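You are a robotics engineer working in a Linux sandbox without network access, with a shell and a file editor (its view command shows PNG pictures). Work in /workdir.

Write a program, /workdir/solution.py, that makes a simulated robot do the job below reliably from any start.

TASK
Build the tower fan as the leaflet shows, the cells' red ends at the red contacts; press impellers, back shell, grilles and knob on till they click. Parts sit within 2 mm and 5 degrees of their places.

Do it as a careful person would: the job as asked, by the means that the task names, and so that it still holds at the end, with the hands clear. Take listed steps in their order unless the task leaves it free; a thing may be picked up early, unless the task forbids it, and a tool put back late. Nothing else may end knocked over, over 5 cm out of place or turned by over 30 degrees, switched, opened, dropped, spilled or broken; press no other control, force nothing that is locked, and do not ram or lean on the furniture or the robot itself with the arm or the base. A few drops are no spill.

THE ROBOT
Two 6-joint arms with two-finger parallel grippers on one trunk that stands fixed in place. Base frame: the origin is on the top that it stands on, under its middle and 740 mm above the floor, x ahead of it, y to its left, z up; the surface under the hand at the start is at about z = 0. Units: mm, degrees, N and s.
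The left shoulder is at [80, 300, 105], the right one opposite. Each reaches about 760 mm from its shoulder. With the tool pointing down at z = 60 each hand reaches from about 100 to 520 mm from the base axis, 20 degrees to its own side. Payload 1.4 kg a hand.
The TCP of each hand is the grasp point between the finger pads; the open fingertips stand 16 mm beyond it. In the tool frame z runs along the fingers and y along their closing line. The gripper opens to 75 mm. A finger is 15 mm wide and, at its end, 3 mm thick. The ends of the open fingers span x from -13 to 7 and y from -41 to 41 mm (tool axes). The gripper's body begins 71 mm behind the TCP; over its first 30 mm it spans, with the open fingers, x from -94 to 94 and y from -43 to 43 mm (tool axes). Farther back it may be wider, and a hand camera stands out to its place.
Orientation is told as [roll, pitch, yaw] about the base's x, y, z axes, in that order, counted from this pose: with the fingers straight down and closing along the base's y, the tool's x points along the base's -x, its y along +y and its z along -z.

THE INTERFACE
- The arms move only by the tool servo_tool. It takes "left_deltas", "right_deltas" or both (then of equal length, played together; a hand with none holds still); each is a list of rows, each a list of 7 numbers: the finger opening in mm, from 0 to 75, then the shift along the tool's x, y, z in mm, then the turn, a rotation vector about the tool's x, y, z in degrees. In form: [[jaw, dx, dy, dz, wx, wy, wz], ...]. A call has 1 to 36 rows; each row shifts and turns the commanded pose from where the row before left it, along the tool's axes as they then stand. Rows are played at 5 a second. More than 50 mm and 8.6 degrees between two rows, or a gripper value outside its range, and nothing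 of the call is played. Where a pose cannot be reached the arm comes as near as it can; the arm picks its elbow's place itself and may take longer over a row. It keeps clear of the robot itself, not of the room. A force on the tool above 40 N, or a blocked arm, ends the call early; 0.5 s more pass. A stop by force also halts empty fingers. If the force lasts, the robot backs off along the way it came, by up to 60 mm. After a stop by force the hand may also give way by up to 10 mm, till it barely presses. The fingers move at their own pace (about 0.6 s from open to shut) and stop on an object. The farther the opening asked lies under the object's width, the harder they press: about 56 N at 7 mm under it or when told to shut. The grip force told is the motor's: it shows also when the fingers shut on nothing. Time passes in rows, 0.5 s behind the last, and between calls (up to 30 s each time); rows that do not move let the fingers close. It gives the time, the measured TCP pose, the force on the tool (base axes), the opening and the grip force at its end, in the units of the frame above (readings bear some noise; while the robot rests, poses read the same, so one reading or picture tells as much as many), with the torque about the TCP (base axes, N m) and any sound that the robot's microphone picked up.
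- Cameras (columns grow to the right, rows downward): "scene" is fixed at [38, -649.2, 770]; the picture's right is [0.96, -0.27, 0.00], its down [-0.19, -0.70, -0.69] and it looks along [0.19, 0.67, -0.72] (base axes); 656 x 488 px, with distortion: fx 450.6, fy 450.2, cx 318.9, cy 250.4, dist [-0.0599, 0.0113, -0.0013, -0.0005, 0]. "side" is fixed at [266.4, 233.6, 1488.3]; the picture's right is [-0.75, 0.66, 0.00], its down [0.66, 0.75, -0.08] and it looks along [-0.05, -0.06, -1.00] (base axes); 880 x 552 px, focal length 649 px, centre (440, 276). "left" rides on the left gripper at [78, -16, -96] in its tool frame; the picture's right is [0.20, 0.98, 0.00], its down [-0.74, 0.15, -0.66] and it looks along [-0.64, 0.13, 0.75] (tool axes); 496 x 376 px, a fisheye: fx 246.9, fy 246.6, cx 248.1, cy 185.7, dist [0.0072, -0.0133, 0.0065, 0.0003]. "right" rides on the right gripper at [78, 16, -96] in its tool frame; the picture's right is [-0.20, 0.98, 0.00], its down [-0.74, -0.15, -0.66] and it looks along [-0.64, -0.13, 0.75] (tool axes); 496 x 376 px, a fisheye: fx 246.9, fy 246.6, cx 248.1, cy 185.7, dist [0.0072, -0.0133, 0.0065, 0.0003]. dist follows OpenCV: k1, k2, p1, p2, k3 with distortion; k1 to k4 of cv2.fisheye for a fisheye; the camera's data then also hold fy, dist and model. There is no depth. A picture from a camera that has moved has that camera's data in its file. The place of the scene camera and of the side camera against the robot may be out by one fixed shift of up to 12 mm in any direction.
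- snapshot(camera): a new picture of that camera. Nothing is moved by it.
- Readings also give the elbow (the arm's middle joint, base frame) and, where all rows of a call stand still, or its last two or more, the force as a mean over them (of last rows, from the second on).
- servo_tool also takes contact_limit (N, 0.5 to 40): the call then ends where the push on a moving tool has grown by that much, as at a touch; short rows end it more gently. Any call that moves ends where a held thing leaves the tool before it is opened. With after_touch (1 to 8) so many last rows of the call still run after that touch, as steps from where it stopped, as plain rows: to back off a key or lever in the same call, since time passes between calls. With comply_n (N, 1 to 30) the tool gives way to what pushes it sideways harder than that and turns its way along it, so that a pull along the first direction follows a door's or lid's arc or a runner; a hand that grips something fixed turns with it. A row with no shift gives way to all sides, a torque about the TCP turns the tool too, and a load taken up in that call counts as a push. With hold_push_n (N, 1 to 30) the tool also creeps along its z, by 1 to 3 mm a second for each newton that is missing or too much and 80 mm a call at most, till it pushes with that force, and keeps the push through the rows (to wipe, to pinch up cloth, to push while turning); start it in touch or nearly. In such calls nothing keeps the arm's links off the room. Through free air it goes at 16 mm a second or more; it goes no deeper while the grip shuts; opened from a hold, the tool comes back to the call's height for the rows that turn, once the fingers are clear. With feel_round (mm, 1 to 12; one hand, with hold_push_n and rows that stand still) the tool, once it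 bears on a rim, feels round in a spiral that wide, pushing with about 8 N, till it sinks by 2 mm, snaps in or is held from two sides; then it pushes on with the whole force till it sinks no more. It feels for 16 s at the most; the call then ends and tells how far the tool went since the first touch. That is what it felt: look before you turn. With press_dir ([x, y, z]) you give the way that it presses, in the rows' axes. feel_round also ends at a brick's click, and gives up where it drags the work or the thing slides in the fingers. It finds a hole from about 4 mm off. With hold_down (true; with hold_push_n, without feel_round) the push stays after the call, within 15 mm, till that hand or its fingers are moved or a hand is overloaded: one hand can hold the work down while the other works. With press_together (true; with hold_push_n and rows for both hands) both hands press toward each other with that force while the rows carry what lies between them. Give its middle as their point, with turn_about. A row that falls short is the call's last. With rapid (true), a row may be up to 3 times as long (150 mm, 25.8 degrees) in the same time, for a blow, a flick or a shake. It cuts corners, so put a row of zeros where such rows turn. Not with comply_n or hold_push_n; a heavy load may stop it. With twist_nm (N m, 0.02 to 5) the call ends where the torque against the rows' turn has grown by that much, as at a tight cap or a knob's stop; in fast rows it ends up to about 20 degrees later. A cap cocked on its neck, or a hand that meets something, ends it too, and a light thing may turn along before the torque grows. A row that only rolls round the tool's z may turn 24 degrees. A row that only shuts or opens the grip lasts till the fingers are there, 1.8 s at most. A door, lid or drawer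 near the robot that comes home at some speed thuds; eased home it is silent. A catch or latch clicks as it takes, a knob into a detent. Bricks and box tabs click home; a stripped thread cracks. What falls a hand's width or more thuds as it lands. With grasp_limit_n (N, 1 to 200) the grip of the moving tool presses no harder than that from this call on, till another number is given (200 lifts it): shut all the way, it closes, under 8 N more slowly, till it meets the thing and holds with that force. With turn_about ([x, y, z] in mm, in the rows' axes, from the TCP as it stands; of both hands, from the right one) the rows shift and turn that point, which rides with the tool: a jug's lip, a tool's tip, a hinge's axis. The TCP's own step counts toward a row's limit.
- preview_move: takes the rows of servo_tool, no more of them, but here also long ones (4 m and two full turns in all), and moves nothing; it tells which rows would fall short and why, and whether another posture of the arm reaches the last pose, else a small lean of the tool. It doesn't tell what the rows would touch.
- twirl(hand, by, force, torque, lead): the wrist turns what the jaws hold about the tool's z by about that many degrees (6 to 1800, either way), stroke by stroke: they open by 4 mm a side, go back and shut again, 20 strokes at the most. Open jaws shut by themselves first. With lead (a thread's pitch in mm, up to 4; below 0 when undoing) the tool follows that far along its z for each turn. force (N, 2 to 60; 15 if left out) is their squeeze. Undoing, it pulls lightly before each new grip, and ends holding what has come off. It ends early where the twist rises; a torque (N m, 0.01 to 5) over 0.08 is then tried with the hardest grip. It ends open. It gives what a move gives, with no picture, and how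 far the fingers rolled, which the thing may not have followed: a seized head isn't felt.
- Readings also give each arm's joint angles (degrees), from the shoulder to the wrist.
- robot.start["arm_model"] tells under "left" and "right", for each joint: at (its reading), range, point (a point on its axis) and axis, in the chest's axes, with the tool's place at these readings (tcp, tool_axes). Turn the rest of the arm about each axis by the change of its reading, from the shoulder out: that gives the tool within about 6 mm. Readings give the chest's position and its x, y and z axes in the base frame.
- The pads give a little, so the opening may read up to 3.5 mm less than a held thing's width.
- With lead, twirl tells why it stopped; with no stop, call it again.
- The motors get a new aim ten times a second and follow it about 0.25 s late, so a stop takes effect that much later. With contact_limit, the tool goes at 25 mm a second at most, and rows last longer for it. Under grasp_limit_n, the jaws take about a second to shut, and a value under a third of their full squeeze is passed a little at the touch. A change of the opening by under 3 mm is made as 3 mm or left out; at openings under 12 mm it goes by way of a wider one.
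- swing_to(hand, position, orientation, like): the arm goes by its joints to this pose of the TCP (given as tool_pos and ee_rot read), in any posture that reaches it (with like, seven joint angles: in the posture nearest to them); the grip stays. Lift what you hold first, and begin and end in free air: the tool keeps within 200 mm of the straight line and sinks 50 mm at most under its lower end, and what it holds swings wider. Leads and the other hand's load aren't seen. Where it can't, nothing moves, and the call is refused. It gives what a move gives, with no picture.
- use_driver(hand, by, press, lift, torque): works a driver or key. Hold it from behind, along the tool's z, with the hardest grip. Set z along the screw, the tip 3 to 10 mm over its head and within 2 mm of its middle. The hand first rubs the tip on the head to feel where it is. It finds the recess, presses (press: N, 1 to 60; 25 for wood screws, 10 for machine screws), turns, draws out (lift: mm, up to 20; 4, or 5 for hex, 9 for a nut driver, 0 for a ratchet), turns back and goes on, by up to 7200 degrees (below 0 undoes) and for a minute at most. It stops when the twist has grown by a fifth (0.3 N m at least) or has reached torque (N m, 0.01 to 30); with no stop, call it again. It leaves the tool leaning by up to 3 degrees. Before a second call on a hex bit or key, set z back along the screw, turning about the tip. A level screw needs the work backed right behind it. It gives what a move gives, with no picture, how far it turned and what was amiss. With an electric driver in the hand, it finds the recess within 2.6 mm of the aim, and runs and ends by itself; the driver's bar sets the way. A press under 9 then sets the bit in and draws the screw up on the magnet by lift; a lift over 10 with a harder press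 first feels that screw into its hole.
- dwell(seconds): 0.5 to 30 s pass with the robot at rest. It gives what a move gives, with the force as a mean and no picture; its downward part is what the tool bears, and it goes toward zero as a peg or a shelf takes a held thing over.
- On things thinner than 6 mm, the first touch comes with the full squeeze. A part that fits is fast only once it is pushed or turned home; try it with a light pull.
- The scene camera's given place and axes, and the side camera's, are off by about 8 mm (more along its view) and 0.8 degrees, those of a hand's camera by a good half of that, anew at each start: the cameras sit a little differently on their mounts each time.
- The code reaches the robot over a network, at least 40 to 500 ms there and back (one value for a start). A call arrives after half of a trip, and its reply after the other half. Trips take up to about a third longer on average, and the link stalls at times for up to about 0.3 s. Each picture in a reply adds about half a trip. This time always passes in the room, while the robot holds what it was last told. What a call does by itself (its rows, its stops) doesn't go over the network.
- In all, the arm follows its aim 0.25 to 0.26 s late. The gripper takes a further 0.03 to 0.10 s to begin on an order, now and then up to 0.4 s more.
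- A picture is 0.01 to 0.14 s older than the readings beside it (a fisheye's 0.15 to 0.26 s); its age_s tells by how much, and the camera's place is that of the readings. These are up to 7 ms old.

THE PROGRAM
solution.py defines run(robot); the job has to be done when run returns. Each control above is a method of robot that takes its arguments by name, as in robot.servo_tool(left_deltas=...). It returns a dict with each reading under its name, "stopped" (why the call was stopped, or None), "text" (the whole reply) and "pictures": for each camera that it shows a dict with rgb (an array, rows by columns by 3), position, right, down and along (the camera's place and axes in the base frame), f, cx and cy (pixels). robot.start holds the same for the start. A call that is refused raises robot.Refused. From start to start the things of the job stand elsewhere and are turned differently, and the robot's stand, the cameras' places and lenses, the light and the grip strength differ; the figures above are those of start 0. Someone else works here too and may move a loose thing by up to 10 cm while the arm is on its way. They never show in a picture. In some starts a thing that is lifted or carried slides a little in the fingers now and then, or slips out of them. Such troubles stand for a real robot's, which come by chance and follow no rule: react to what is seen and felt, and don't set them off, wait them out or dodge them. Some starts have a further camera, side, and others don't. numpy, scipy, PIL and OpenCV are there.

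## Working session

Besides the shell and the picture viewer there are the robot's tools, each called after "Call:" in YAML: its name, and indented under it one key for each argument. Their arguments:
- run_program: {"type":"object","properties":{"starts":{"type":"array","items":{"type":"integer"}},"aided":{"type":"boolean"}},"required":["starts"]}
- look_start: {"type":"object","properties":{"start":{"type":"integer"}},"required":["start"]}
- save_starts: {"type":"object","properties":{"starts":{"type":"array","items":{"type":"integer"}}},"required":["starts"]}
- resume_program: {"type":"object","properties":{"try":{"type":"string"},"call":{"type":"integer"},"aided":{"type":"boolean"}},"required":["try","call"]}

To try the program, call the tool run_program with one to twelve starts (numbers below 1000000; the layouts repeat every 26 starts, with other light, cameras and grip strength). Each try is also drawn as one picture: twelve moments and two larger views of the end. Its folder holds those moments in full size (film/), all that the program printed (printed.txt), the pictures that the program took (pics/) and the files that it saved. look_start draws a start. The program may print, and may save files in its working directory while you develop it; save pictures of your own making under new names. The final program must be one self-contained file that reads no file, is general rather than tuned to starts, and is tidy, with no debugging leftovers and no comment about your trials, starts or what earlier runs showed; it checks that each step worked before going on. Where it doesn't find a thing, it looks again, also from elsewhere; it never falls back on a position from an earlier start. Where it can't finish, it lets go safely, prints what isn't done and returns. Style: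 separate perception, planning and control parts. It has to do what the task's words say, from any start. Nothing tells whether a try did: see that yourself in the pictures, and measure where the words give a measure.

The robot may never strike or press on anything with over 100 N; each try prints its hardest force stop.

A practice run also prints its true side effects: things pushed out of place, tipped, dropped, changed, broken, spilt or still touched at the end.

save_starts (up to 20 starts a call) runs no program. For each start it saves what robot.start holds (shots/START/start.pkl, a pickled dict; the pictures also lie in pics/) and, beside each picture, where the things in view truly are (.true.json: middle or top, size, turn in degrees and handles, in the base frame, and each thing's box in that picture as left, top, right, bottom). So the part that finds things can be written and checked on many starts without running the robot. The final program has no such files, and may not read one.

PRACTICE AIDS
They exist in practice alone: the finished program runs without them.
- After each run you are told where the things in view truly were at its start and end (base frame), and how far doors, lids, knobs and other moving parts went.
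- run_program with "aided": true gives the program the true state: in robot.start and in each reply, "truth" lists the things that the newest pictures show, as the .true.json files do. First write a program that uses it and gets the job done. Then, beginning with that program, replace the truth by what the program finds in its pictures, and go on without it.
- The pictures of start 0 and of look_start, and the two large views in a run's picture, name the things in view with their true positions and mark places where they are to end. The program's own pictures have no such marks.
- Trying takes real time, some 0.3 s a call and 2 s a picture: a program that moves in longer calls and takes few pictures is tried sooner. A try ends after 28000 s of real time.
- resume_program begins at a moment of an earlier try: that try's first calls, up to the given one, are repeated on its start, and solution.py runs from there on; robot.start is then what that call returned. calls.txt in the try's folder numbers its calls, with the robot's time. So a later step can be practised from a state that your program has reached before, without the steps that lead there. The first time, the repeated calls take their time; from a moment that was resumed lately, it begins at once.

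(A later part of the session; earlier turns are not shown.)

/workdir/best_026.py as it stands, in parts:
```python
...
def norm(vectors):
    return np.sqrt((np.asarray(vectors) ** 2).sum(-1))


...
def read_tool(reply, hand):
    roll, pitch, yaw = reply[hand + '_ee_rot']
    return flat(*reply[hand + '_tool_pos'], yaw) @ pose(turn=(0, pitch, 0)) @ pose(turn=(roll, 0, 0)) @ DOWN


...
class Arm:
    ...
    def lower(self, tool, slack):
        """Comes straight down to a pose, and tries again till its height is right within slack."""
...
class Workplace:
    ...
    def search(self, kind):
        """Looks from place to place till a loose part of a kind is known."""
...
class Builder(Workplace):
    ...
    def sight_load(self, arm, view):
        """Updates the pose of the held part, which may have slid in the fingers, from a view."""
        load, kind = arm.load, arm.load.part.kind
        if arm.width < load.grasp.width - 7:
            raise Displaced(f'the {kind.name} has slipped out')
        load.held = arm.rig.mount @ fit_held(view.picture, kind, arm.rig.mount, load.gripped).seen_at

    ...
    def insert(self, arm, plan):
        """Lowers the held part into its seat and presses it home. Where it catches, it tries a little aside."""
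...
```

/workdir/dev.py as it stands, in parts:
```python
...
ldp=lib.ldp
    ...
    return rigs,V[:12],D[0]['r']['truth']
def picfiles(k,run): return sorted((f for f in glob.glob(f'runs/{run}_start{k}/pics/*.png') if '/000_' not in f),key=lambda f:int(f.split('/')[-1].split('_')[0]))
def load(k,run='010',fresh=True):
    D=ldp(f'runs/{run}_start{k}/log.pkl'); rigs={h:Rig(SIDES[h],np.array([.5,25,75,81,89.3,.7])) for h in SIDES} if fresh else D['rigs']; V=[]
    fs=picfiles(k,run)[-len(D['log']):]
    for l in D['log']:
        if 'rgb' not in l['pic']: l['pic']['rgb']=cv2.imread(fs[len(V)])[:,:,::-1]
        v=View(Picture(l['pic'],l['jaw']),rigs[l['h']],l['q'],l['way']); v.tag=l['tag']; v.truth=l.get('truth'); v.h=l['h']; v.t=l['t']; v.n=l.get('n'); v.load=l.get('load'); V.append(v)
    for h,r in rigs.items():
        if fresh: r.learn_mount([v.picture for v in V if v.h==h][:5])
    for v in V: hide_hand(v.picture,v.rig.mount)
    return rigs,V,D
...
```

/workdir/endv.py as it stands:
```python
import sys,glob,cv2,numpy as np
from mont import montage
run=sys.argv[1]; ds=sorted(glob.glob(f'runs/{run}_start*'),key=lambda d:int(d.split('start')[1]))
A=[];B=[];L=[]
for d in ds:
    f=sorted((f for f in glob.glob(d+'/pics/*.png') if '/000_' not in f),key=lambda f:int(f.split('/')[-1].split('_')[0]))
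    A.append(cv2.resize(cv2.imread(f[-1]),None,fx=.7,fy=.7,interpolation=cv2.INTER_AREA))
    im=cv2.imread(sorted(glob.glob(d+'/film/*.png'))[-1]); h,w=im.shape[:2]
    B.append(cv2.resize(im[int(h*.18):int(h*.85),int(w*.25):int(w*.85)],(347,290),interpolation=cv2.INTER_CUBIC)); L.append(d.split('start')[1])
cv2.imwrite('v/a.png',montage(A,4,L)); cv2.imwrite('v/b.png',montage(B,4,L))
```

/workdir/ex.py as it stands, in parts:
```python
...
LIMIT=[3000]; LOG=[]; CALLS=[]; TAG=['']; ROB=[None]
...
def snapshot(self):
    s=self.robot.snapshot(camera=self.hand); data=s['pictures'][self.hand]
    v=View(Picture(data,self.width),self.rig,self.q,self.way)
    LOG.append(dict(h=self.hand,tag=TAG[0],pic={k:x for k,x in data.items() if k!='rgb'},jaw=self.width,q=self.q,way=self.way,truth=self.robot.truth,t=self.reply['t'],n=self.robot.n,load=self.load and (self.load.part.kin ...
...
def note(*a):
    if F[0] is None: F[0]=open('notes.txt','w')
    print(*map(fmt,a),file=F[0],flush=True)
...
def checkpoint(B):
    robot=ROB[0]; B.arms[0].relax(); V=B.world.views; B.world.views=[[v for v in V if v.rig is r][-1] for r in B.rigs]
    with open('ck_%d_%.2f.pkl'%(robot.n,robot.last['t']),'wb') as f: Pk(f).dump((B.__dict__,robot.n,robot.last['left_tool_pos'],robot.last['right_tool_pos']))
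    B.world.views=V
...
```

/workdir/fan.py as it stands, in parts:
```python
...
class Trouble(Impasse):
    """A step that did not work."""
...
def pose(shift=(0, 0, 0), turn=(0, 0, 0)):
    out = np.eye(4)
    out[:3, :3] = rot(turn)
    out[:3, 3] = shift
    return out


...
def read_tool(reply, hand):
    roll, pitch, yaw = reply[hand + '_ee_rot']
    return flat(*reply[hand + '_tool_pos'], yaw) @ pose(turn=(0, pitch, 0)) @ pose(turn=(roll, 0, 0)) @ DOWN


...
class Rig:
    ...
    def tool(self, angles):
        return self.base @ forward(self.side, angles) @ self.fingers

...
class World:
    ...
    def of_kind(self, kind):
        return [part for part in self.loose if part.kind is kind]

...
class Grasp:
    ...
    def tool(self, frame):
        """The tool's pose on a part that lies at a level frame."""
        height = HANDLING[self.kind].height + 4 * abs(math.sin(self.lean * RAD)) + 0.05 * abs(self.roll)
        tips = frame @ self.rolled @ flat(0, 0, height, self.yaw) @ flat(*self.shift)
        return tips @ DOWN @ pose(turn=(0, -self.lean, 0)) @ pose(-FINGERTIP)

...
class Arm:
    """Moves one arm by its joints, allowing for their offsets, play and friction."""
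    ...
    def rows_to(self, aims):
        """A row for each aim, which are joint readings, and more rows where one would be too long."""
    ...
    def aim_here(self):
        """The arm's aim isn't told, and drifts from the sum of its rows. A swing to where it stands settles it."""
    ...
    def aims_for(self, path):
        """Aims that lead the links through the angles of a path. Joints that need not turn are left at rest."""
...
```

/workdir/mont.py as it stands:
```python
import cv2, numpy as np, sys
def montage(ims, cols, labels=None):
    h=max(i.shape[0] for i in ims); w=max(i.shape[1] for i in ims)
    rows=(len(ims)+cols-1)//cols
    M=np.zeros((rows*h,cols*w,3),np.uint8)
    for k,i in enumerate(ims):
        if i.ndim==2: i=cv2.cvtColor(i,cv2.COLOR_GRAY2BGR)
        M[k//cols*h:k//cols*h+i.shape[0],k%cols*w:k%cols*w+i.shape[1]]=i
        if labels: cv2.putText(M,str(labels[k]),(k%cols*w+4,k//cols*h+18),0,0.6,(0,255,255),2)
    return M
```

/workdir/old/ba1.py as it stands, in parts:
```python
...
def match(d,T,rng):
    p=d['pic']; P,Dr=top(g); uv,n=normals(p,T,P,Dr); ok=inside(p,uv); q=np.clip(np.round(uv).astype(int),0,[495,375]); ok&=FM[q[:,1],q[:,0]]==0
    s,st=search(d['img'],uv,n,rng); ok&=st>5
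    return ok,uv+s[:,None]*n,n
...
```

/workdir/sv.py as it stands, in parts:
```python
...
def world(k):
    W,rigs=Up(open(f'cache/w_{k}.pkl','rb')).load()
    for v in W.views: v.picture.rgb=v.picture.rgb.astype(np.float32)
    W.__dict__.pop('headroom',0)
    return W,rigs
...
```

View /workdir/v/a.png

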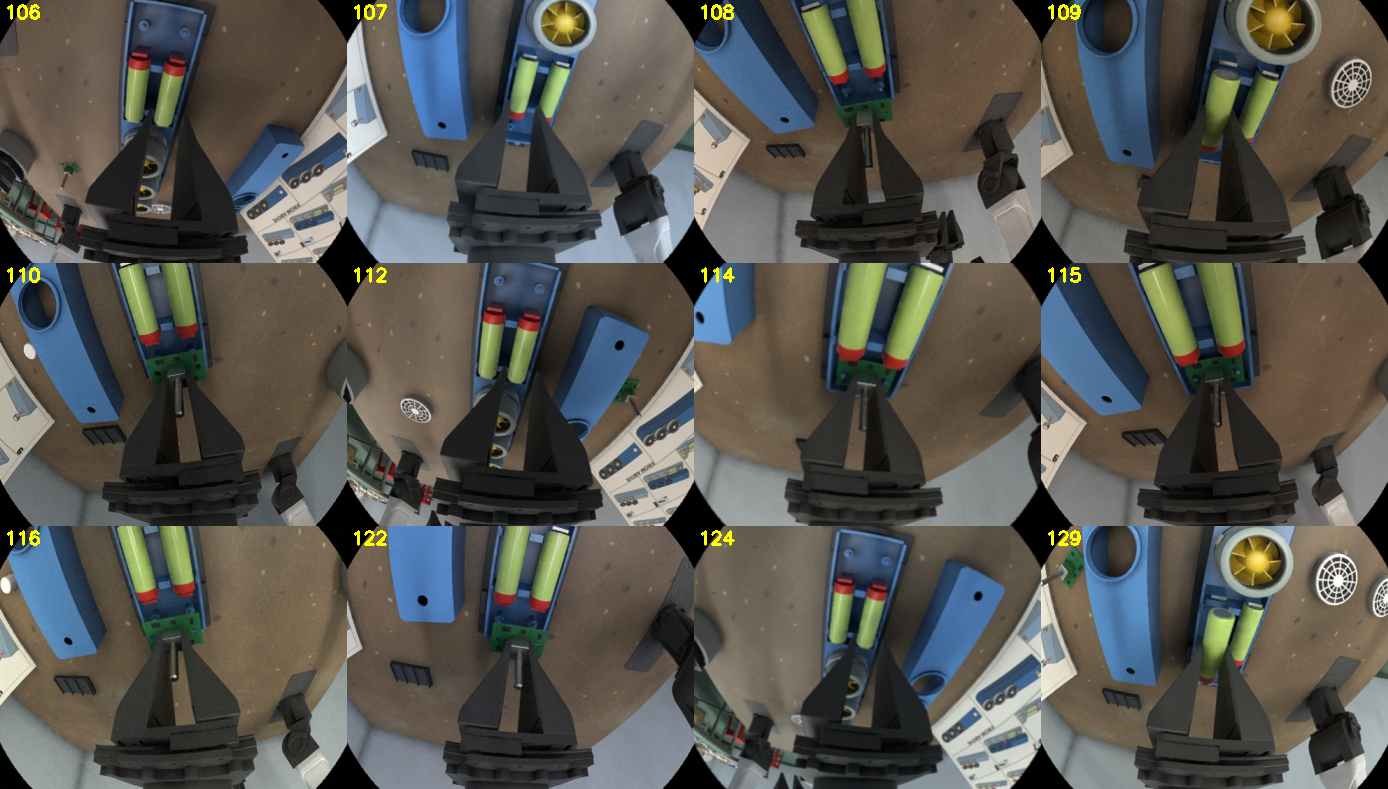

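View /workdir/v/b.png

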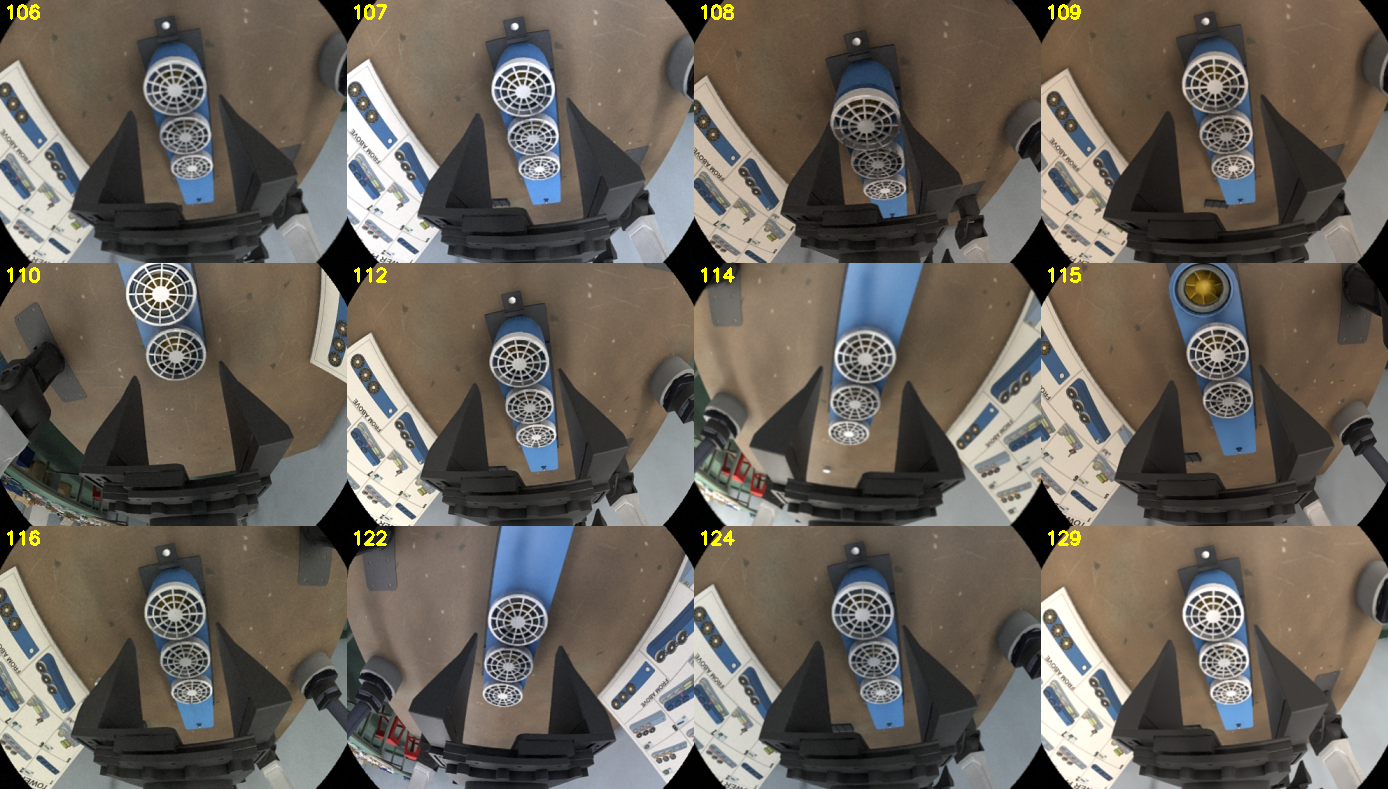

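```bash
cd /workdir; cat > t.py <<'E'
from dev import *
import re,os
for f in sorted(glob.glob('runs/0[12]*/notes.txt')):
    L=open(f).read().split('\n')
    for i,l in enumerate(L):
        if 'STOP' in l and 'held thing left' in l or 'has slipped out' in l:
            d=os.path.dirname(f)
            try: D=ldp(d+'/log.pkl')
            except Exception as e: print(d,e); continue
            head=[x for x in L[:i] if re.match(r'[A-Z ]+ [LR] \[',x)][-1]; name=head.split()[0].lower()
            m=re.search(r'STOP (\d+)',l)
            if not m: print(d,head[:50],l); continue
            n=int(m.group(1)); c=[c for c in D['calls'] if c['n']==n][0]; h=c['h']
            before=[x for x in D['log'] if x['n']<n][-1]['truth']; after=[x for x in D['log'] if x['n']>n][:8]
            seen={}
            for a in after:
                for t in a['truth']:
                    if name in t['name'] and all(norm(np.subtract(t['centre'],b['centre']))>5 for b in before if name in b['name']): seen.setdefault(tuple(t['centre']),t)
            print(d[5:],head[:44],'| tcp',c['reply'][h+'_tool_pos'],'|',[(t['centre'],t['tilt']) for t in seen.values()][:2],'|',L[-3][:30])
E
export OMP_NUM_THREADS=1; python3 t.py 2>&1 | cut -c1-250
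```

```text
Traceback (most recent call last):
  File "/workdir/t.py", line 13, in <module>
    n=int(m.group(1)); c=[c for c in D['calls'] if c['n']==n][0]; h=c['h']
                                                                    ~^^^^^
KeyError: 'h'
```

```bash
cd /workdir && sed -i "s/h=c\['h'\]/h='left' if '(left' in l else 'right'/" t.py && export OMP_NUM_THREADS=1 && python3 t.py 2>&1 | cut -c1-250
```

```text
018_start1 IMPELLER L [264.2 291.4 0.0] -> seat [-0.5 0 | tcp [262.9, 291.0, 45.4] | [([241.0, 291.0, 7.0], 0), ([125.0, 164.0, 33.0], 0)] | PRINT The fan is built.
018_start16 CELL L [422.2 530.3 8.0] -> seat [-73.5 -15. | tcp [430.4, 531.4, 45.0] | [([424.0, 538.0, 33.0], 30), ([371.0, 160.0, 44.0], 29)] | PRINT The fan is built.
018_start6 DUCT R [159.2 -163.3 0.0] -> seat [-0.5 0.0] | tcp [190.8, -159.5, 113.3] | [([199.0, -131.0, 13.0], 0), ([116.0, -452.0, 40.0], 0)] | PRINT Not done: a cell could n
023_start26 CELL L [331.9 369.9 8.0] -> seat [-73.5 -15. | tcp [288.8, 207.3, 81.1] | [([352.0, 250.0, 9.0], 16), ([535.0, 388.0, 32.0], 0)] | PRINT Not done, as no cell is 
023_start35 BACK SHELL L [415.2 147.5 0.0] -> seat [0.0  | tcp [402.8, 142.7, 146.5] | [([422.0, 142.0, 21.0], 0), ([422.0, 143.0, 46.0], 0)] | PRINT The fan is built.
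025_start73 DUCT L [137.9 137.7 0.0] -> seat [61.5 0.0]  | tcp [145.3, 123.9, 86.7] | [([146.0, 126.0, 13.0], 0), ([319.0, -224.0, 38.0], 0)] | PRINT The fan is built.
```

```bash
cd /workdir && cat >> ex.py <<'E'
# practice only: lets go of parts on the way, to try the recovery
DROP={}; DONE_=set(); RNG=[None]
_follow=Arm.follow
def follow(a,path,*x,**k):
    if DROP and a.load and TAG[0]=='insert' and len(path)>5 and not x[2:] and len(x)==2 and (a.load.part.kind,len(BB[0].world.built)) not in DONE_:
        kind=a.load.part.kind; DONE_.add((kind,len(BB[0].world.built)))
        if RNG[0] is None: RNG[0]=np.random.default_rng(int(abs(ROB[0].start['left_tool_pos'][2]*1e3+ROB[0].start['right_tool_pos'][0]*77)))
        if RNG[0].random()<DROP.get(kind.name,0):
            rows=a.rows_to(a.aims_for(path))[:33]; cut=1+int(RNG[0].random()**1.5*.75*len(rows)); rows=rows[:cut+3]
            for r in rows[cut:]: r[0]=min(75,a.width+14)
            before=ROB[0].truth
            a.reply=a.robot.servo_tool(**{a.hand+'_deltas':rows+[[min(75,a.width+14)]+[0]*6]})
            a.reply=a.robot.servo_tool(**{a.hand+'_deltas':[[0]*7]*4}); a.aim=read_tool(a.reply,a.hand); a.aim_here()
            a.robot.snapshot(camera='scene'); tr=ROB[0].truth
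            known=[p.pose[:3,3] for p in BB[0].world.of_kind(kind)]+[(BB[0].world.shell@p.pose)[:3,3] for p in BB[0].world.built if p.kind is kind]
            note('PRINT DROP',kind.name,'row',cut,'tcp',a.tool[:3,3],'w',a.width,[(t['centre'],t['tilt']) for t in tr if kind.name in t['name'] and all(norm(np.subtract(t['centre'],p)[:2])>12 for p in known)])
            raise Trouble('dropped')
    _follow(a,path,*x,**k)
Arm.follow=follow
E
sed -i "s|if '/000_' not in f),key=lambda f:int(f.split('/')\[-1\].split('_')\[0\]))|if '/000_' not in f and 'scene' not in f),key=lambda f:int(f.split('/')[-1].split('_')[0]))|" dev.py; grep -n "def picfiles" dev.py | cut -c1-220
python3 - <<'E'
import json
for k in (112,116):
    import glob
    print(k,[json.load(open(f)).get('position') for f in sorted(glob.glob(f'/workdir/runs/026_start{k}/pics/000_*.json'))])
E
ls runs/026_start112/pics | head -8
```

```text
30:def picfiles(k,run): return sorted((f for f in glob.glob(f'runs/{run}_start{k}/pics/*.png') if '/000_' not in f and 'scene' not in f),key=lambda f:int(f.split('/')[-1].split('_')[0]))
112 [[319.2, 279.2, 206.6], [321.2, -277.9, 221.2], [-165.3, -750.2, 1270.4], [418.3, -214.2, 1500.4]]
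116 [[318.9, 279.3, 214.6], [321.2, -277.6, 221.6], [88.6, -1236.1, 1446.4], [6.1, -997.2, 378.5]]
000_left.json
000_left.png
000_right.json
000_right.png
000_scene.json
000_scene.png
000_side.json
000_side.png
```

```bash
cd /workdir && cat > solution.py <<'E'
import sys,os
sys.path.insert(0,"/workdir")
import ex
from ex import dev_run as run
ex.LIMIT[0]=2100
if not os.getcwd().endswith(('112','116')):
    ex.DROP.update({'motor':.25,'impeller':.25,'duct':.25,'cell':.4,'board':.8,'back shell':.6,'grille':.3,'knob':.9})
E
python3 -c "import solution"
```

```text
(no output)
```

Call:
run_program:
  starts: [112,116,130,131,137,139,143,145,149,151,153,154]
  aided: true

```text
start 112: the program ran to its end; ended at 1186 s after 858 calls; force stops 0; side effects: none; picture: runs/027_start112/film.png
truly, at the start (base frame, mm): tower fan motor middle [46.0, 123.0, 20.0], turned -24.0 degrees; air duct middle [127.0, -160.0, 13.0], turned -166.0 degrees; tower fan motor middle [178.0, 154.0, 20.0], turned -121.0 degrees; air duct middle [244.0, -335.0, 13.0], turned -69.0 degrees; tower fan motor middle [271.0, 340.0, 20.0], turned 31.0 degrees; air duct middle [449.0, -236.0, 13.0], turned 15.0 degrees; red-tipped cell middle [404.0, 188.0, 9.0], turned 26.0 degrees; red-tipped cell middle [541.0, 317.0, 9.0], turned -2.0 degrees; control board middle [462.0, 42.0, 26.0], turned -171.0 degrees; impeller middle [307.0, 233.0, 7.0], turned -161.0 degrees; impeller middle [351.0, 299.0, 7.0], turned 159.0 degrees; impeller middle [370.0, 397.0, 7.0], turned 30.0 degrees; tower fan back shell middle [384.0, -15.0, 21.0], turned -88.0 degrees; speed knob middle [277.0, -255.0, 8.0], turned -16.0 degrees; inlet grille middle [146.0, -64.0, 6.0],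 turned 139.0 degrees; inlet grille middle [518.0, -386.0, 6.0], turned -33.0 degrees
truly, at the end (base frame, mm): tower fan motor middle [280.0, -113.0, 29.0], turned -130.0 degrees; air duct middle [280.0, -113.0, 50.0], turned -106.0 degrees; tower fan motor middle [280.0, -52.0, 29.0], turned -16.0 degrees; air duct middle [280.0, -52.0, 50.0], turned 67.0 degrees; tower fan motor middle [280.0, 10.0, 29.0], turned -75.0 degrees; air duct middle [280.0, 10.0, 50.0], turned 90.0 degrees; red-tipped cell middle [294.0, 84.0, 30.0], turned -90.0 degrees; red-tipped cell middle [264.0, 84.0, 30.0], turned -90.0 degrees; control board middle [280.0, 141.0, 48.0], turned 90.0 degrees; impeller middle [280.0, -113.0, 49.0], turned 122.0 degrees; impeller middle [280.0, -52.0, 49.0], turned 69.0 degrees; impeller middle [280.0, 10.0, 49.0], turned -67.0 degrees; tower fan back shell middle [280.0, 10.0, 47.0], turned -90.0 degrees; speed knob middle [280.0, 141.0, 72.0], turned 74.0 degrees; inlet grille middle [280.0, 10.0, 70.0], turned 154.0 degrees; inlet grille middle [280.0, -114.0, 70.0], turned 117.0 degrees

start 116: the program ran to its end; ended at 1827 s after 1235 calls; force stops 0; side effects: none; picture: runs/027_start116/film.png
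truly, at the start (base frame, mm): tower fan motor middle [145.0, -51.0, 20.0], turned 17.0 degrees; air duct middle [126.0, -441.0, 13.0], turned 9.0 degrees; tower fan motor middle [213.0, 275.0, 20.0], turned 101.0 degrees; air duct middle [476.0, -474.0, 13.0], turned 18.0 degrees; tower fan motor middle [170.0, 421.0, 20.0], turned -15.0 degrees; air duct middle [307.0, -387.0, 13.0], turned 9.0 degrees; red-tipped cell middle [450.0, 143.0, 17.0], turned -100.0 degrees; red-tipped cell middle [537.0, 225.0, 9.0], turned 106.0 degrees; control board middle [335.0, -296.0, 26.0], turned 143.0 degrees; impeller middle [250.0, 201.0, 7.0], turned -72.0 degrees; impeller middle [367.0, 269.0, 7.0], turned 7.0 degrees; impeller middle [444.0, 376.0, 7.0], turned -67.0 degrees; tower fan back shell middle [387.0, -95.0, 21.0], turned -92.0 degrees; speed knob middle [471.0, -56.0, 8.0], turned 75.0 degrees; inlet grille middle [115.0, -183.0, 6.0], turned -98.0 degrees; inlet grille middle [244.0, -549.0, 6.0], turned 84.0 degrees
truly, at the end (base frame, mm): tower fan motor middle [280.0, -151.0, 29.0], turned 32.0 degrees; air duct middle [279.0, -151.0, 50.0], turned -171.0 degrees; air duct middle [279.0, -212.0, 50.0], turned -148.0 degrees; tower fan motor middle [280.0, -89.0, 29.0], turned -178.0 degrees; air duct middle [280.0, -89.0, 50.0], turned 111.0 degrees; red-tipped cell middle [264.0, -15.0, 30.0], turned -90.0 degrees; red-tipped cell middle [295.0, -16.0, 30.0], turned -90.0 degrees; control board middle [280.0, 42.0, 48.0], turned -90.0 degrees; impeller middle [279.0, -212.0, 49.0], turned -42.0 degrees; impeller middle [280.0, -151.0, 49.0], turned -8.0 degrees; impeller middle [280.0, -89.0, 49.0], turned -172.0 degrees; tower fan back shell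 middle [280.0, -89.0, 47.0], turned -90.0 degrees; speed knob middle [280.0, 42.0, 72.0], turned 103.0 degrees; inlet grille middle [280.0, -89.0, 70.0], turned 171.0 degrees; inlet grille middle [279.0, -213.0, 70.0], turned -127.0 degrees; inlet grille middle [279.0, -151.0, 70.0], turned 122.0 degrees

start 130: the program ran to its end; ended at 860 s after 448 calls; force stops 0; side effects: none; picture: runs/027_start130/film.png
truly, at the start (base frame, mm): tower fan motor middle [151.0, 450.0, 20.0], turned 158.0 degrees; air duct middle [159.0, -46.0, 13.0], turned 29.0 degrees; tower fan motor middle [513.0, 507.0, 20.0], turned 20.0 degrees; air duct middle [201.0, -200.0, 13.0], turned 16.0 degrees; tower fan motor middle [252.0, 446.0, 20.0], turned 152.0 degrees; air duct middle [345.0, -344.0, 13.0], turned 18.0 degrees; red-tipped cell middle [332.0, 369.0, 17.0], turned -78.0 degrees; red-tipped cell middle [538.0, 389.0, 9.0], turned -43.0 degrees; control board middle [468.0, -158.0, 26.0], turned 75.0 degrees; impeller middle [457.0, 245.0, 7.0], turned -2.0 degrees; impeller middle [443.0, 346.0, 7.0], turned -135.0 degrees; impeller middle [314.0, 566.0, 7.0], turned 86.0 degrees; tower fan back shell middle [383.0, 138.0, 21.0], turned -89.0 degrees; speed knob middle [396.0, -222.0, 8.0], turned -150.0 degrees; inlet grille middle [341.0, -118.0, 6.0], turned 146.0 degrees; inlet grille middle [227.0, -379.0, 6.0], turned 1.0 degrees
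truly, at the end (base frame, mm): tower fan motor middle [280.0, -13.0, 29.0], turned -7.0 degrees; air duct middle [159.0, -46.0, 13.0], turned 29.0 degrees; tower fan motor middle [280.0, 111.0, 29.0], turned 20.0 degrees; air duct middle [201.0, -200.0, 13.0], turned 16.0 degrees; tower fan motor middle [280.0, 48.0, 29.0], turned 31.0 degrees; air duct middle [345.0, -344.0, 13.0], turned 18.0 degrees; red-tipped cell middle [332.0, 369.0, 17.0], turned -78.0 degrees; red-tipped cell middle [538.0, 389.0, 9.0], turned -43.0 degrees; control board middle [468.0, -158.0, 26.0], turned 75.0 degrees; impeller middle [280.0, 111.0, 49.0], turned -22.0 degrees; impeller middle [361.0, 59.0, 49.0], turned 176.0 degrees; impeller middle [280.0, 48.0, 49.0], turned -49.0 degrees; tower fan back shell middle [383.0, 138.0, 21.0], turned -89.0 degrees; speed knob middle [396.0, -222.0, 8.0], turned -150.0 degrees; inlet grille middle [341.0, -118.0, 6.0], turned 146.0 degrees; inlet grille middle [227.0, -379.0, 6.0], turned 1.0 degrees

start 131: the program ran to its end; ended at 726 s after 364 calls; force stops 0; side effects: none; picture: runs/027_start131/film.png
truly, at the start (base frame, mm): tower fan motor middle [121.0, -31.0, 20.0], turned 117.0 degrees; air duct middle [48.0, -460.0, 13.0], turned -143.0 degrees; tower fan motor middle [269.0, 387.0, 20.0], turned 143.0 degrees; air duct middle [2.0, -127.0, 13.0], turned -74.0 degrees; tower fan motor middle [173.0, 303.0, 20.0], turned 160.0 degrees; air duct middle [354.0, -259.0, 13.0], turned 75.0 degrees; red-tipped cell middle [352.0, 201.0, 17.0], turned 100.0 degrees; red-tipped cell middle [466.0, 309.0, 9.0], turned -69.0 degrees; control board middle [344.0, -342.0, 26.0], turned -172.0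 degrees; impeller middle [124.0, 165.0, 7.0], turned -2.0 degrees; impeller middle [264.0, 291.0, 7.0], turned 180.0 degrees; impeller middle [364.0, 331.0, 7.0], turned -113.0 degrees; tower fan back shell middle [345.0, -4.0, 21.0], turned 94.0 degrees; speed knob middle [433.0, -494.0, 8.0], turned 3.0 degrees; inlet grille middle [212.0, -304.0, 6.0], turned 162.0 degrees; inlet grille middle [174.0, -447.0, 6.0], turned 16.0 degrees
truly, at the end (base frame, mm): tower fan motor middle [230.0, -38.0, 29.0], turned 162.0 degrees; air duct middle [48.0, -460.0, 13.0], turned -143.0 degrees; tower fan motor middle [313.0, 164.0, 25.0], turned 101.0 degrees; air duct middle [2.0, -127.0, 13.0], turned -74.0 degrees; tower fan motor middle [229.0, -101.0, 29.0], turned 160.0 degrees; air duct middle [354.0, -259.0, 13.0], turned 75.0 degrees; red-tipped cell middle [352.0, 201.0, 17.0], turned 100.0 degrees; red-tipped cell middle [466.0, 309.0, 9.0], turned -69.0 degrees; control board middle [344.0, -342.0, 26.0], turned -172.0 degrees; impeller middle [124.0, 165.0, 7.0], turned -2.0 degrees; impeller middle [264.0, 291.0, 7.0], turned 180.0 degrees; impeller middle [364.0, 331.0, 7.0], turned -113.0 degrees; tower fan back shell middle [343.0, -11.0, 21.0], turned 95.0 degrees; speed knob middle [433.0, -494.0, 8.0], turned 3.0 degrees; inlet grille middle [212.0, -304.0, 6.0], turned 162.0 degrees; inlet grille middle [174.0, -447.0, 6.0], turned 16.0 degrees

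start 137: the program ran to its end; ended at 858 s after 428 calls; force stops 0; side effects: none; picture: runs/027_start137/film.png
truly, at the start (base frame, mm): tower fan motor middle [255.0, 241.0, 20.0], turned -66.0 degrees; air duct middle [133.0, -584.0, 13.0], turned -121.0 degrees; tower fan motor middle [113.0, 69.0, 20.0], turned 88.0 degrees; air duct middle [354.0, -526.0, 13.0], turned 13.0 degrees; tower fan motor middle [469.0, 173.0, 20.0], turned -147.0 degrees; air duct middle [255.0, -648.0, 13.0], turned 129.0 degrees; red-tipped cell middle [340.0, 56.0, 9.0], turned 2.0 degrees; red-tipped cell middle [587.0, 72.0, 9.0], turned -94.0 degrees; control board middle [439.0, -510.0, 26.0], turned -5.0 degrees; impeller middle [174.0, -14.0, 7.0], turned 134.0 degrees; impeller middle [363.0, 8.0, 7.0], turned -103.0 degrees; impeller middle [383.0, 259.0, 7.0], turned 94.0 degrees; tower fan back shell middle [417.0, -212.0, 21.0], turned -70.0 degrees; speed knob middle [214.0, -575.0, 8.0], turned 63.0 degrees; inlet grille middle [169.0, -263.0, 6.0], turned -127.0 degrees; inlet grille middle [548.0, -510.0, 6.0], turned -171.0 degrees
truly, at the end (base frame, mm): tower fan motor middle [280.0, -252.0, 29.0], turned -96.0 degrees; air duct middle [133.0, -584.0, 13.0], turned -121.0 degrees; tower fan motor middle [213.0, 3.0, 26.0], turned 78.0 degrees; air duct middle [354.0, -526.0, 13.0], turned 13.0 degrees; tower fan motor middle [279.0, -313.0, 29.0], turned 4.0 degrees; air duct middle [255.0, -648.0, 13.0], turned 129.0 degrees; red-tipped cell middle [340.0, 56.0, 9.0], turned 2.0 degrees; red-tipped cell middle [587.0, 72.0, 9.0], turned -94.0 degrees; control board middle [439.0, -510.0, 26.0], turned -5.0 degrees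; impeller middle [174.0, -14.0, 7.0], turned 134.0 degrees; impeller middle [363.0, 8.0, 7.0], turned -103.0 degrees; impeller middle [383.0, 259.0, 7.0], turned 94.0 degrees; tower fan back shell middle [417.0, -212.0, 21.0], turned -70.0 degrees; speed knob middle [214.0, -575.0, 8.0], turned 63.0 degrees; inlet grille middle [169.0, -263.0, 6.0], turned -127.0 degrees; inlet grille middle [548.0, -510.0, 6.0], turned -171.0 degrees

start 139: the program ran to its end; ended at 2103 s after 1451 calls; force stops 0; side effects: none; picture: runs/027_start139/film.png
truly, at the start (base frame, mm): tower fan motor middle [223.0, 384.0, 20.0], turned 137.0 degrees; air duct middle [343.0, -136.0, 13.0], turned 154.0 degrees; tower fan motor middle [233.0, 577.0, 20.0], turned -51.0 degrees; air duct middle [525.0, -277.0, 13.0], turned -93.0 degrees; tower fan motor middle [443.0, 514.0, 20.0], turned -1.0 degrees; air duct middle [312.0, -316.0, 13.0], turned -19.0 degrees; red-tipped cell middle [354.0, 430.0, 17.0], turned -96.0 degrees; red-tipped cell middle [398.0, 426.0, 17.0], turned -96.0 degrees; control board middle [464.0, -55.0, 26.0], turned -120.0 degrees; impeller middle [201.0, 78.0, 7.0], turned 30.0 degrees; impeller middle [586.0, 342.0, 7.0], turned -66.0 degrees; impeller middle [391.0, 605.0, 7.0], turned -37.0 degrees; tower fan back shell middle [415.0, 148.0, 21.0], turned -77.0 degrees; speed knob middle [290.0, -210.0, 8.0], turned -149.0 degrees; inlet grille middle [128.0, 59.0, 6.0], turned 1.0 degrees; inlet grille middle [99.0, -114.0, 6.0], turned 85.0 degrees
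truly, at the end (base frame, mm): tower fan motor middle [280.0, 110.0, 29.0], turned 16.0 degrees; air duct middle [280.0, 48.0, 50.0], turned -146.0 degrees; tower fan motor middle [280.0, 48.0, 29.0], turned 159.0 degrees; air duct middle [280.0, 110.0, 50.0], turned -3.0 degrees; tower fan motor middle [280.0, -14.0, 29.0], turned -14.0 degrees; air duct middle [280.0, -14.0, 50.0], turned 22.0 degrees; red-tipped cell middle [297.0, 183.0, 30.0], turned -90.0 degrees; red-tipped cell middle [265.0, 183.0, 30.0], turned -90.0 degrees; control board middle [281.0, 241.0, 48.0], turned 90.0 degrees; impeller middle [280.0, 110.0, 49.0], turned 74.0 degrees; impeller middle [280.0, -14.0, 49.0], turned -156.0 degrees; impeller middle [280.0, 48.0, 49.0], turned 100.0 degrees; tower fan back shell middle [281.0, 109.0, 47.0], turned -90.0 degrees; speed knob middle [120.0, 36.0, 8.0], turned -138.0 degrees; inlet grille middle [280.0, 48.0, 70.0], turned -14.0 degrees; inlet grille middle [280.0, -14.0, 70.0], turned 114.0 degrees
crash

start 143: the program ran to its end; ended at 1192 s after 627 calls; force stops 0; side effects: none; picture: runs/027_start143/film.png
truly, at the start (base frame, mm): tower fan motor middle [426.0, 518.0, 20.0], turned -86.0 degrees; air duct middle [127.0, -102.0, 13.0], turned -81.0 degrees; tower fan motor middle [242.0, 484.0, 20.0], turned 138.0 degrees; air duct middle [434.0, -359.0, 13.0], turned -52.0 degrees; tower fan motor middle [116.0, 556.0, 20.0], turned -19.0 degrees; air duct middle [282.0, -282.0, 13.0], turned -13.0 degrees; red-tipped cell middle [256.0, 380.0, 9.0], turned 93.0 degrees; red-tipped cell middle [501.0, 378.0, 9.0], turned -83.0 degrees; control board middle [198.0, -124.0, 26.0], turned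 -20.0 degrees; impeller middle [151.0, 150.0, 7.0], turned 27.0 degrees; impeller middle [197.0, 333.0, 7.0], turned -47.0 degrees; impeller middle [357.0, 487.0, 7.0], turned 78.0 degrees; tower fan back shell middle [390.0, 99.0, 21.0], turned -89.0 degrees; speed knob middle [302.0, -207.0, 8.0], turned 161.0 degrees; inlet grille middle [159.0, -352.0, 6.0], turned -99.0 degrees; inlet grille middle [422.0, -144.0, 6.0], turned 7.0 degrees
truly, at the end (base frame, mm): tower fan motor middle [280.0, 110.0, 29.0], turned 153.0 degrees; air duct middle [279.0, -14.0, 50.0], turned -109.0 degrees; tower fan motor middle [280.0, 48.0, 29.0], turned 3.0 degrees; air duct middle [281.0, 49.0, 50.0], turned 53.0 degrees; tower fan motor middle [280.0, -13.0, 29.0], turned 175.0 degrees; air duct middle [332.0, -188.0, 20.0], turned 13.0 degrees; red-tipped cell middle [256.0, 380.0, 9.0], turned 93.0 degrees; red-tipped cell middle [501.0, 378.0, 9.0], turned -83.0 degrees; control board middle [198.0, -124.0, 26.0], turned -20.0 degrees; impeller middle [280.0, -13.0, 49.0], turned -32.0 degrees; impeller middle [280.0, 110.0, 49.0], turned 148.0 degrees; impeller middle [280.0, 48.0, 49.0], turned 109.0 degrees; tower fan back shell middle [462.0, 167.0, 21.0], turned -94.0 degrees; speed knob middle [301.0, -207.0, 8.0], turned 161.0 degrees; inlet grille middle [159.0, -352.0, 6.0], turned -99.0 degrees; inlet grille middle [422.0, -144.0, 6.0], turned 7.0 degrees

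start 145: the program ran to its end; ended at 1585 s after 1130 calls; force stops 0; side effects: none; picture: runs/027_start145/film.png
truly, at the start (base frame, mm): tower fan motor middle [190.0, 243.0, 20.0], turned 110.0 degrees; air duct middle [400.0, -268.0, 13.0], turned 91.0 degrees; tower fan motor middle [239.0, 532.0, 20.0], turned 95.0 degrees; air duct middle [416.0, -161.0, 13.0], turned -157.0 degrees; tower fan motor middle [175.0, 327.0, 20.0], turned 84.0 degrees; air duct middle [177.0, -345.0, 13.0], turned 15.0 degrees; red-tipped cell middle [346.0, 331.0, 9.0], turned -36.0 degrees; red-tipped cell middle [428.0, 352.0, 9.0], turned 128.0 degrees; control board middle [176.0, -101.0, 26.0], turned 176.0 degrees; impeller middle [146.0, 90.0, 7.0], turned 26.0 degrees; impeller middle [632.0, 257.0, 7.0], turned -77.0 degrees; impeller middle [300.0, 464.0, 7.0], turned -77.0 degrees; tower fan back shell middle [412.0, 54.0, 21.0], turned 92.0 degrees; speed knob middle [321.0, -457.0, 8.0], turned -99.0 degrees; inlet grille middle [197.0, -466.0, 6.0], turned -180.0 degrees; inlet grille middle [309.0, -340.0, 6.0], turned -148.0 degrees
truly, at the end (base frame, mm): tower fan motor middle [280.0, -51.0, 29.0], turned 6.0 degrees; air duct middle [280.0, -51.0, 50.0], turned 34.0 degrees; air duct middle [279.0, 11.0, 50.0], turned -79.0 degrees; tower fan motor middle [280.0, -113.0, 29.0], turned -64.0 degrees; air duct middle [280.0, -113.0, 50.0], turned 166.0 degrees; red-tipped cell middle [265.0, 83.0, 30.0], turned -90.0 degrees; red-tipped cell middle [295.0, 84.0, 30.0], turned -90.0 degrees; control board middle [280.0, 141.0, 48.0], turned -89.0 degrees; impeller middle [280.0, -51.0, 49.0], turned 42.0 degrees;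 impeller middle [280.0, 11.0, 49.0], turned 163.0 degrees; tower fan back shell middle [280.0, 10.0, 47.0], turned -90.0 degrees; speed knob middle [280.0, 141.0, 72.0], turned -10.0 degrees; inlet grille middle [280.0, -113.0, 70.0], turned -45.0 degrees; inlet grille middle [280.0, -51.0, 70.0], turned 166.0 degrees; inlet grille middle [280.0, 11.0, 70.0], turned -133.0 degrees; cell rest middle [430.0, 270.0, 6.0], turned -90.0 degrees

start 149: the program ran to its end; ended at 868 s after 396 calls; force stops 0; side effects: none; picture: runs/027_start149/film.png
truly, at the start (base frame, mm): tower fan motor middle [312.0, 297.0, 20.0], turned 84.0 degrees; air duct middle [383.0, -223.0, 13.0], turned 85.0 degrees; tower fan motor middle [220.0, 490.0, 20.0], turned -151.0 degrees; air duct middle [430.0, -414.0, 13.0], turned -179.0 degrees; tower fan motor middle [267.0, 394.0, 20.0], turned -62.0 degrees; air duct middle [337.0, -530.0, 13.0], turned 106.0 degrees; red-tipped cell middle [413.0, 233.0, 17.0], turned -117.0 degrees; red-tipped cell middle [408.0, 316.0, 9.0], turned 47.0 degrees; control board middle [471.0, -105.0, 26.0], turned -112.0 degrees; impeller middle [111.0, 131.0, 7.0], turned 114.0 degrees; impeller middle [519.0, 277.0, 7.0], turned 166.0 degrees; impeller middle [418.0, 418.0, 7.0], turned 3.0 degrees; tower fan back shell middle [377.0, 16.0, 21.0], turned -93.0 degrees; speed knob middle [165.0, -66.0, 8.0], turned 61.0 degrees; inlet grille middle [225.0, -254.0, 6.0], turned -117.0 degrees; inlet grille middle [348.0, -297.0, 6.0], turned 90.0 degrees
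truly, at the end (base frame, mm): tower fan motor middle [279.0, -53.0, 29.0], turned 122.0 degrees; air duct middle [383.0, -223.0, 13.0], turned 85.0 degrees; tower fan motor middle [279.0, 9.0, 29.0], turned -136.0 degrees; air duct middle [430.0, -414.0, 13.0], turned -179.0 degrees; tower fan motor middle [330.0, 77.0, 29.0], turned 104.0 degrees; air duct middle [337.0, -530.0, 13.0], turned 106.0 degrees; red-tipped cell middle [413.0, 233.0, 17.0], turned -117.0 degrees; red-tipped cell middle [408.0, 316.0, 9.0], turned 47.0 degrees; control board middle [471.0, -105.0, 26.0], turned -112.0 degrees; impeller middle [111.0, 131.0, 7.0], turned 114.0 degrees; impeller middle [519.0, 277.0, 7.0], turned 166.0 degrees; impeller middle [418.0, 418.0, 7.0], turned 3.0 degrees; tower fan back shell middle [382.0, 12.0, 21.0], turned -94.0 degrees; speed knob middle [165.0, -66.0, 8.0], turned 61.0 degrees; inlet grille middle [225.0, -254.0, 6.0], turned -117.0 degrees; inlet grille middle [348.0, -297.0, 6.0], turned 90.0 degrees

start 151: the program ran to its end; ended at 1078 s after 659 calls; force stops 0; side effects: none; picture: runs/027_start151/film.png
truly, at the start (base frame, mm): tower fan motor middle [372.0, 568.0, 20.0], turned -83.0 degrees; air duct middle [141.0, 136.0, 13.0], turned 160.0 degrees; tower fan motor middle [146.0, 245.0, 20.0], turned -104.0 degrees; air duct middle [264.0, -102.0, 13.0], turned 119.0 degrees; tower fan motor middle [305.0, 677.0, 20.0], turned 53.0 degrees; air duct middle [319.0, -224.0, 13.0], turned 45.0 degrees; red-tipped cell middle [308.0, 498.0, 9.0], turned -144.0 degrees; red-tipped cell middle [495.0, 507.0, 9.0], turned 164.0 degrees; control board middle [178.0, -58.0, 26.0], turned -93.0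 degrees; impeller middle [294.0, 424.0, 7.0], turned 81.0 degrees; impeller middle [136.0, 372.0, 7.0], turned -46.0 degrees; impeller middle [48.0, 555.0, 7.0], turned -123.0 degrees; tower fan back shell middle [378.0, 201.0, 21.0], turned -89.0 degrees; speed knob middle [478.0, 202.0, 8.0], turned 178.0 degrees; inlet grille middle [372.0, -5.0, 6.0], turned -85.0 degrees; inlet grille middle [508.0, -153.0, 6.0], turned 11.0 degrees
truly, at the end (base frame, mm): tower fan motor middle [280.0, 86.0, 29.0], turned 141.0 degrees; air duct middle [280.0, 209.0, 50.0], turned -66.0 degrees; tower fan motor middle [280.0, 209.0, 29.0], turned 166.0 degrees; air duct middle [313.0, 26.0, 16.0], turned 153.0 degrees; tower fan motor middle [280.0, 147.0, 29.0], turned -172.0 degrees; air duct middle [280.0, 86.0, 50.0], turned 120.0 degrees; red-tipped cell middle [308.0, 498.0, 9.0], turned -144.0 degrees; red-tipped cell middle [495.0, 507.0, 9.0], turned 164.0 degrees; control board middle [178.0, -58.0, 26.0], turned -93.0 degrees; impeller middle [280.0, 147.0, 49.0], turned 159.0 degrees; impeller middle [280.0, 209.0, 49.0], turned -23.0 degrees; impeller middle [280.0, 86.0, 49.0], turned 84.0 degrees; tower fan back shell middle [378.0, 201.0, 21.0], turned -89.0 degrees; speed knob middle [478.0, 202.0, 8.0], turned 178.0 degrees; inlet grille middle [372.0, -5.0, 6.0], turned -85.0 degrees; inlet grille middle [508.0, -153.0, 6.0], turned 11.0 degrees

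start 153: the program ran to its end; ended at 1623 s after 957 calls; force stops 0; side effects: none; picture: runs/027_start153/film.png
truly, at the start (base frame, mm): tower fan motor middle [53.0, 114.0, 20.0], turned 149.0 degrees; air duct middle [371.0, -418.0, 13.0], turned 2.0 degrees; tower fan motor middle [196.0, 385.0, 20.0], turned -106.0 degrees; air duct middle [395.0, -304.0, 13.0], turned 74.0 degrees; tower fan motor middle [163.0, 99.0, 20.0], turned 157.0 degrees; air duct middle [201.0, -344.0, 13.0], turned 126.0 degrees; red-tipped cell middle [270.0, 137.0, 9.0], turned -97.0 degrees; red-tipped cell middle [525.0, 141.0, 9.0], turned 163.0 degrees; control board middle [277.0, -495.0, 26.0], turned 61.0 degrees; impeller middle [346.0, 142.0, 7.0], turned -40.0 degrees; impeller middle [481.0, 320.0, 7.0], turned -36.0 degrees; impeller middle [494.0, 246.0, 7.0], turned 101.0 degrees; tower fan back shell middle [424.0, -58.0, 21.0], turned -78.0 degrees; speed knob middle [468.0, -360.0, 8.0], turned 64.0 degrees; inlet grille middle [143.0, -63.0, 6.0], turned 173.0 degrees; inlet grille middle [549.0, -442.0, 6.0], turned -11.0 degrees
truly, at the end (base frame, mm): tower fan motor middle [280.0, -153.0, 29.0], turned 106.0 degrees; air duct middle [280.0, -215.0, 50.0], turned -29.0 degrees; tower fan motor middle [280.0, -215.0, 29.0], turned 153.0 degrees; air duct middle [279.0, -153.0, 50.0], turned 165.0 degrees; tower fan motor middle [280.0, -91.0, 29.0], turned -158.0 degrees; air duct middle [280.0, -91.0, 50.0], turned 111.0 degrees; red-tipped cell middle [284.0, 83.0, 24.0], turned -102.0 degrees; red-tipped cell middle [265.0, -18.0, 30.0], turned -90.0 degrees; control board middle [277.0, -495.0, 26.0], turned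 61.0 degrees; impeller middle [280.0, -91.0, 49.0], turned -55.0 degrees; impeller middle [280.0, -215.0, 49.0], turned -68.0 degrees; impeller middle [280.0, -153.0, 49.0], turned 98.0 degrees; tower fan back shell middle [424.0, -58.0, 21.0], turned -78.0 degrees; speed knob middle [468.0, -360.0, 8.0], turned 64.0 degrees; inlet grille middle [143.0, -63.0, 6.0], turned 173.0 degrees; inlet grille middle [549.0, -442.0, 6.0], turned -11.0 degrees

start 154: the program ran to its end; ended at 1859 s after 1254 calls; force stops 0; side effects: none; picture: runs/027_start154/film.png
truly, at the start (base frame, mm): tower fan motor middle [181.0, 566.0, 20.0], turned 108.0 degrees; air duct middle [306.0, -311.0, 13.0], turned -6.0 degrees; tower fan motor middle [153.0, 264.0, 20.0], turned -96.0 degrees; air duct middle [495.0, -196.0, 13.0], turned 98.0 degrees; tower fan motor middle [458.0, 384.0, 20.0], turned -47.0 degrees; air duct middle [221.0, -191.0, 13.0], turned 35.0 degrees; red-tipped cell middle [301.0, 371.0, 17.0], turned -95.0 degrees; red-tipped cell middle [344.0, 367.0, 17.0], turned -95.0 degrees; control board middle [450.0, -117.0, 26.0], turned 39.0 degrees; impeller middle [472.0, 235.0, 7.0], turned -123.0 degrees; impeller middle [141.0, 415.0, 7.0], turned 157.0 degrees; impeller middle [313.0, 464.0, 7.0], turned 125.0 degrees; tower fan back shell middle [392.0, 140.0, 21.0], turned -87.0 degrees; speed knob middle [403.0, -50.0, 8.0], turned -51.0 degrees; inlet grille middle [336.0, -120.0, 6.0], turned 25.0 degrees; inlet grille middle [154.0, -21.0, 6.0], turned 44.0 degrees
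truly, at the end (base frame, mm): tower fan motor middle [280.0, -12.0, 29.0], turned -56.0 degrees; air duct middle [280.0, 50.0, 50.0], turned 82.0 degrees; tower fan motor middle [280.0, 112.0, 29.0], turned -49.0 degrees; air duct middle [280.0, -12.0, 50.0], turned 174.0 degrees; tower fan motor middle [280.0, 50.0, 29.0], turned -152.0 degrees; air duct middle [280.0, 112.0, 50.0], turned 80.0 degrees; control board middle [280.0, 242.0, 48.0], turned -90.0 degrees; impeller middle [280.0, 112.0, 49.0], turned 43.0 degrees; impeller middle [280.0, 50.0, 49.0], turned 67.0 degrees; impeller middle [280.0, -12.0, 49.0], turned 6.0 degrees; tower fan back shell middle [280.0, 111.0, 47.0], turned -90.0 degrees; speed knob middle [280.0, 242.0, 72.0], turned -112.0 degrees; inlet grille middle [280.0, 111.0, 70.0], turned -92.0 degrees; inlet grille middle [280.0, -13.0, 70.0], turned 29.0 degrees; inlet grille middle [280.0, 49.0, 70.0], turned 55.0 degrees; cell rest middle [322.0, 369.0, 6.0], turned -95.0 degrees
```

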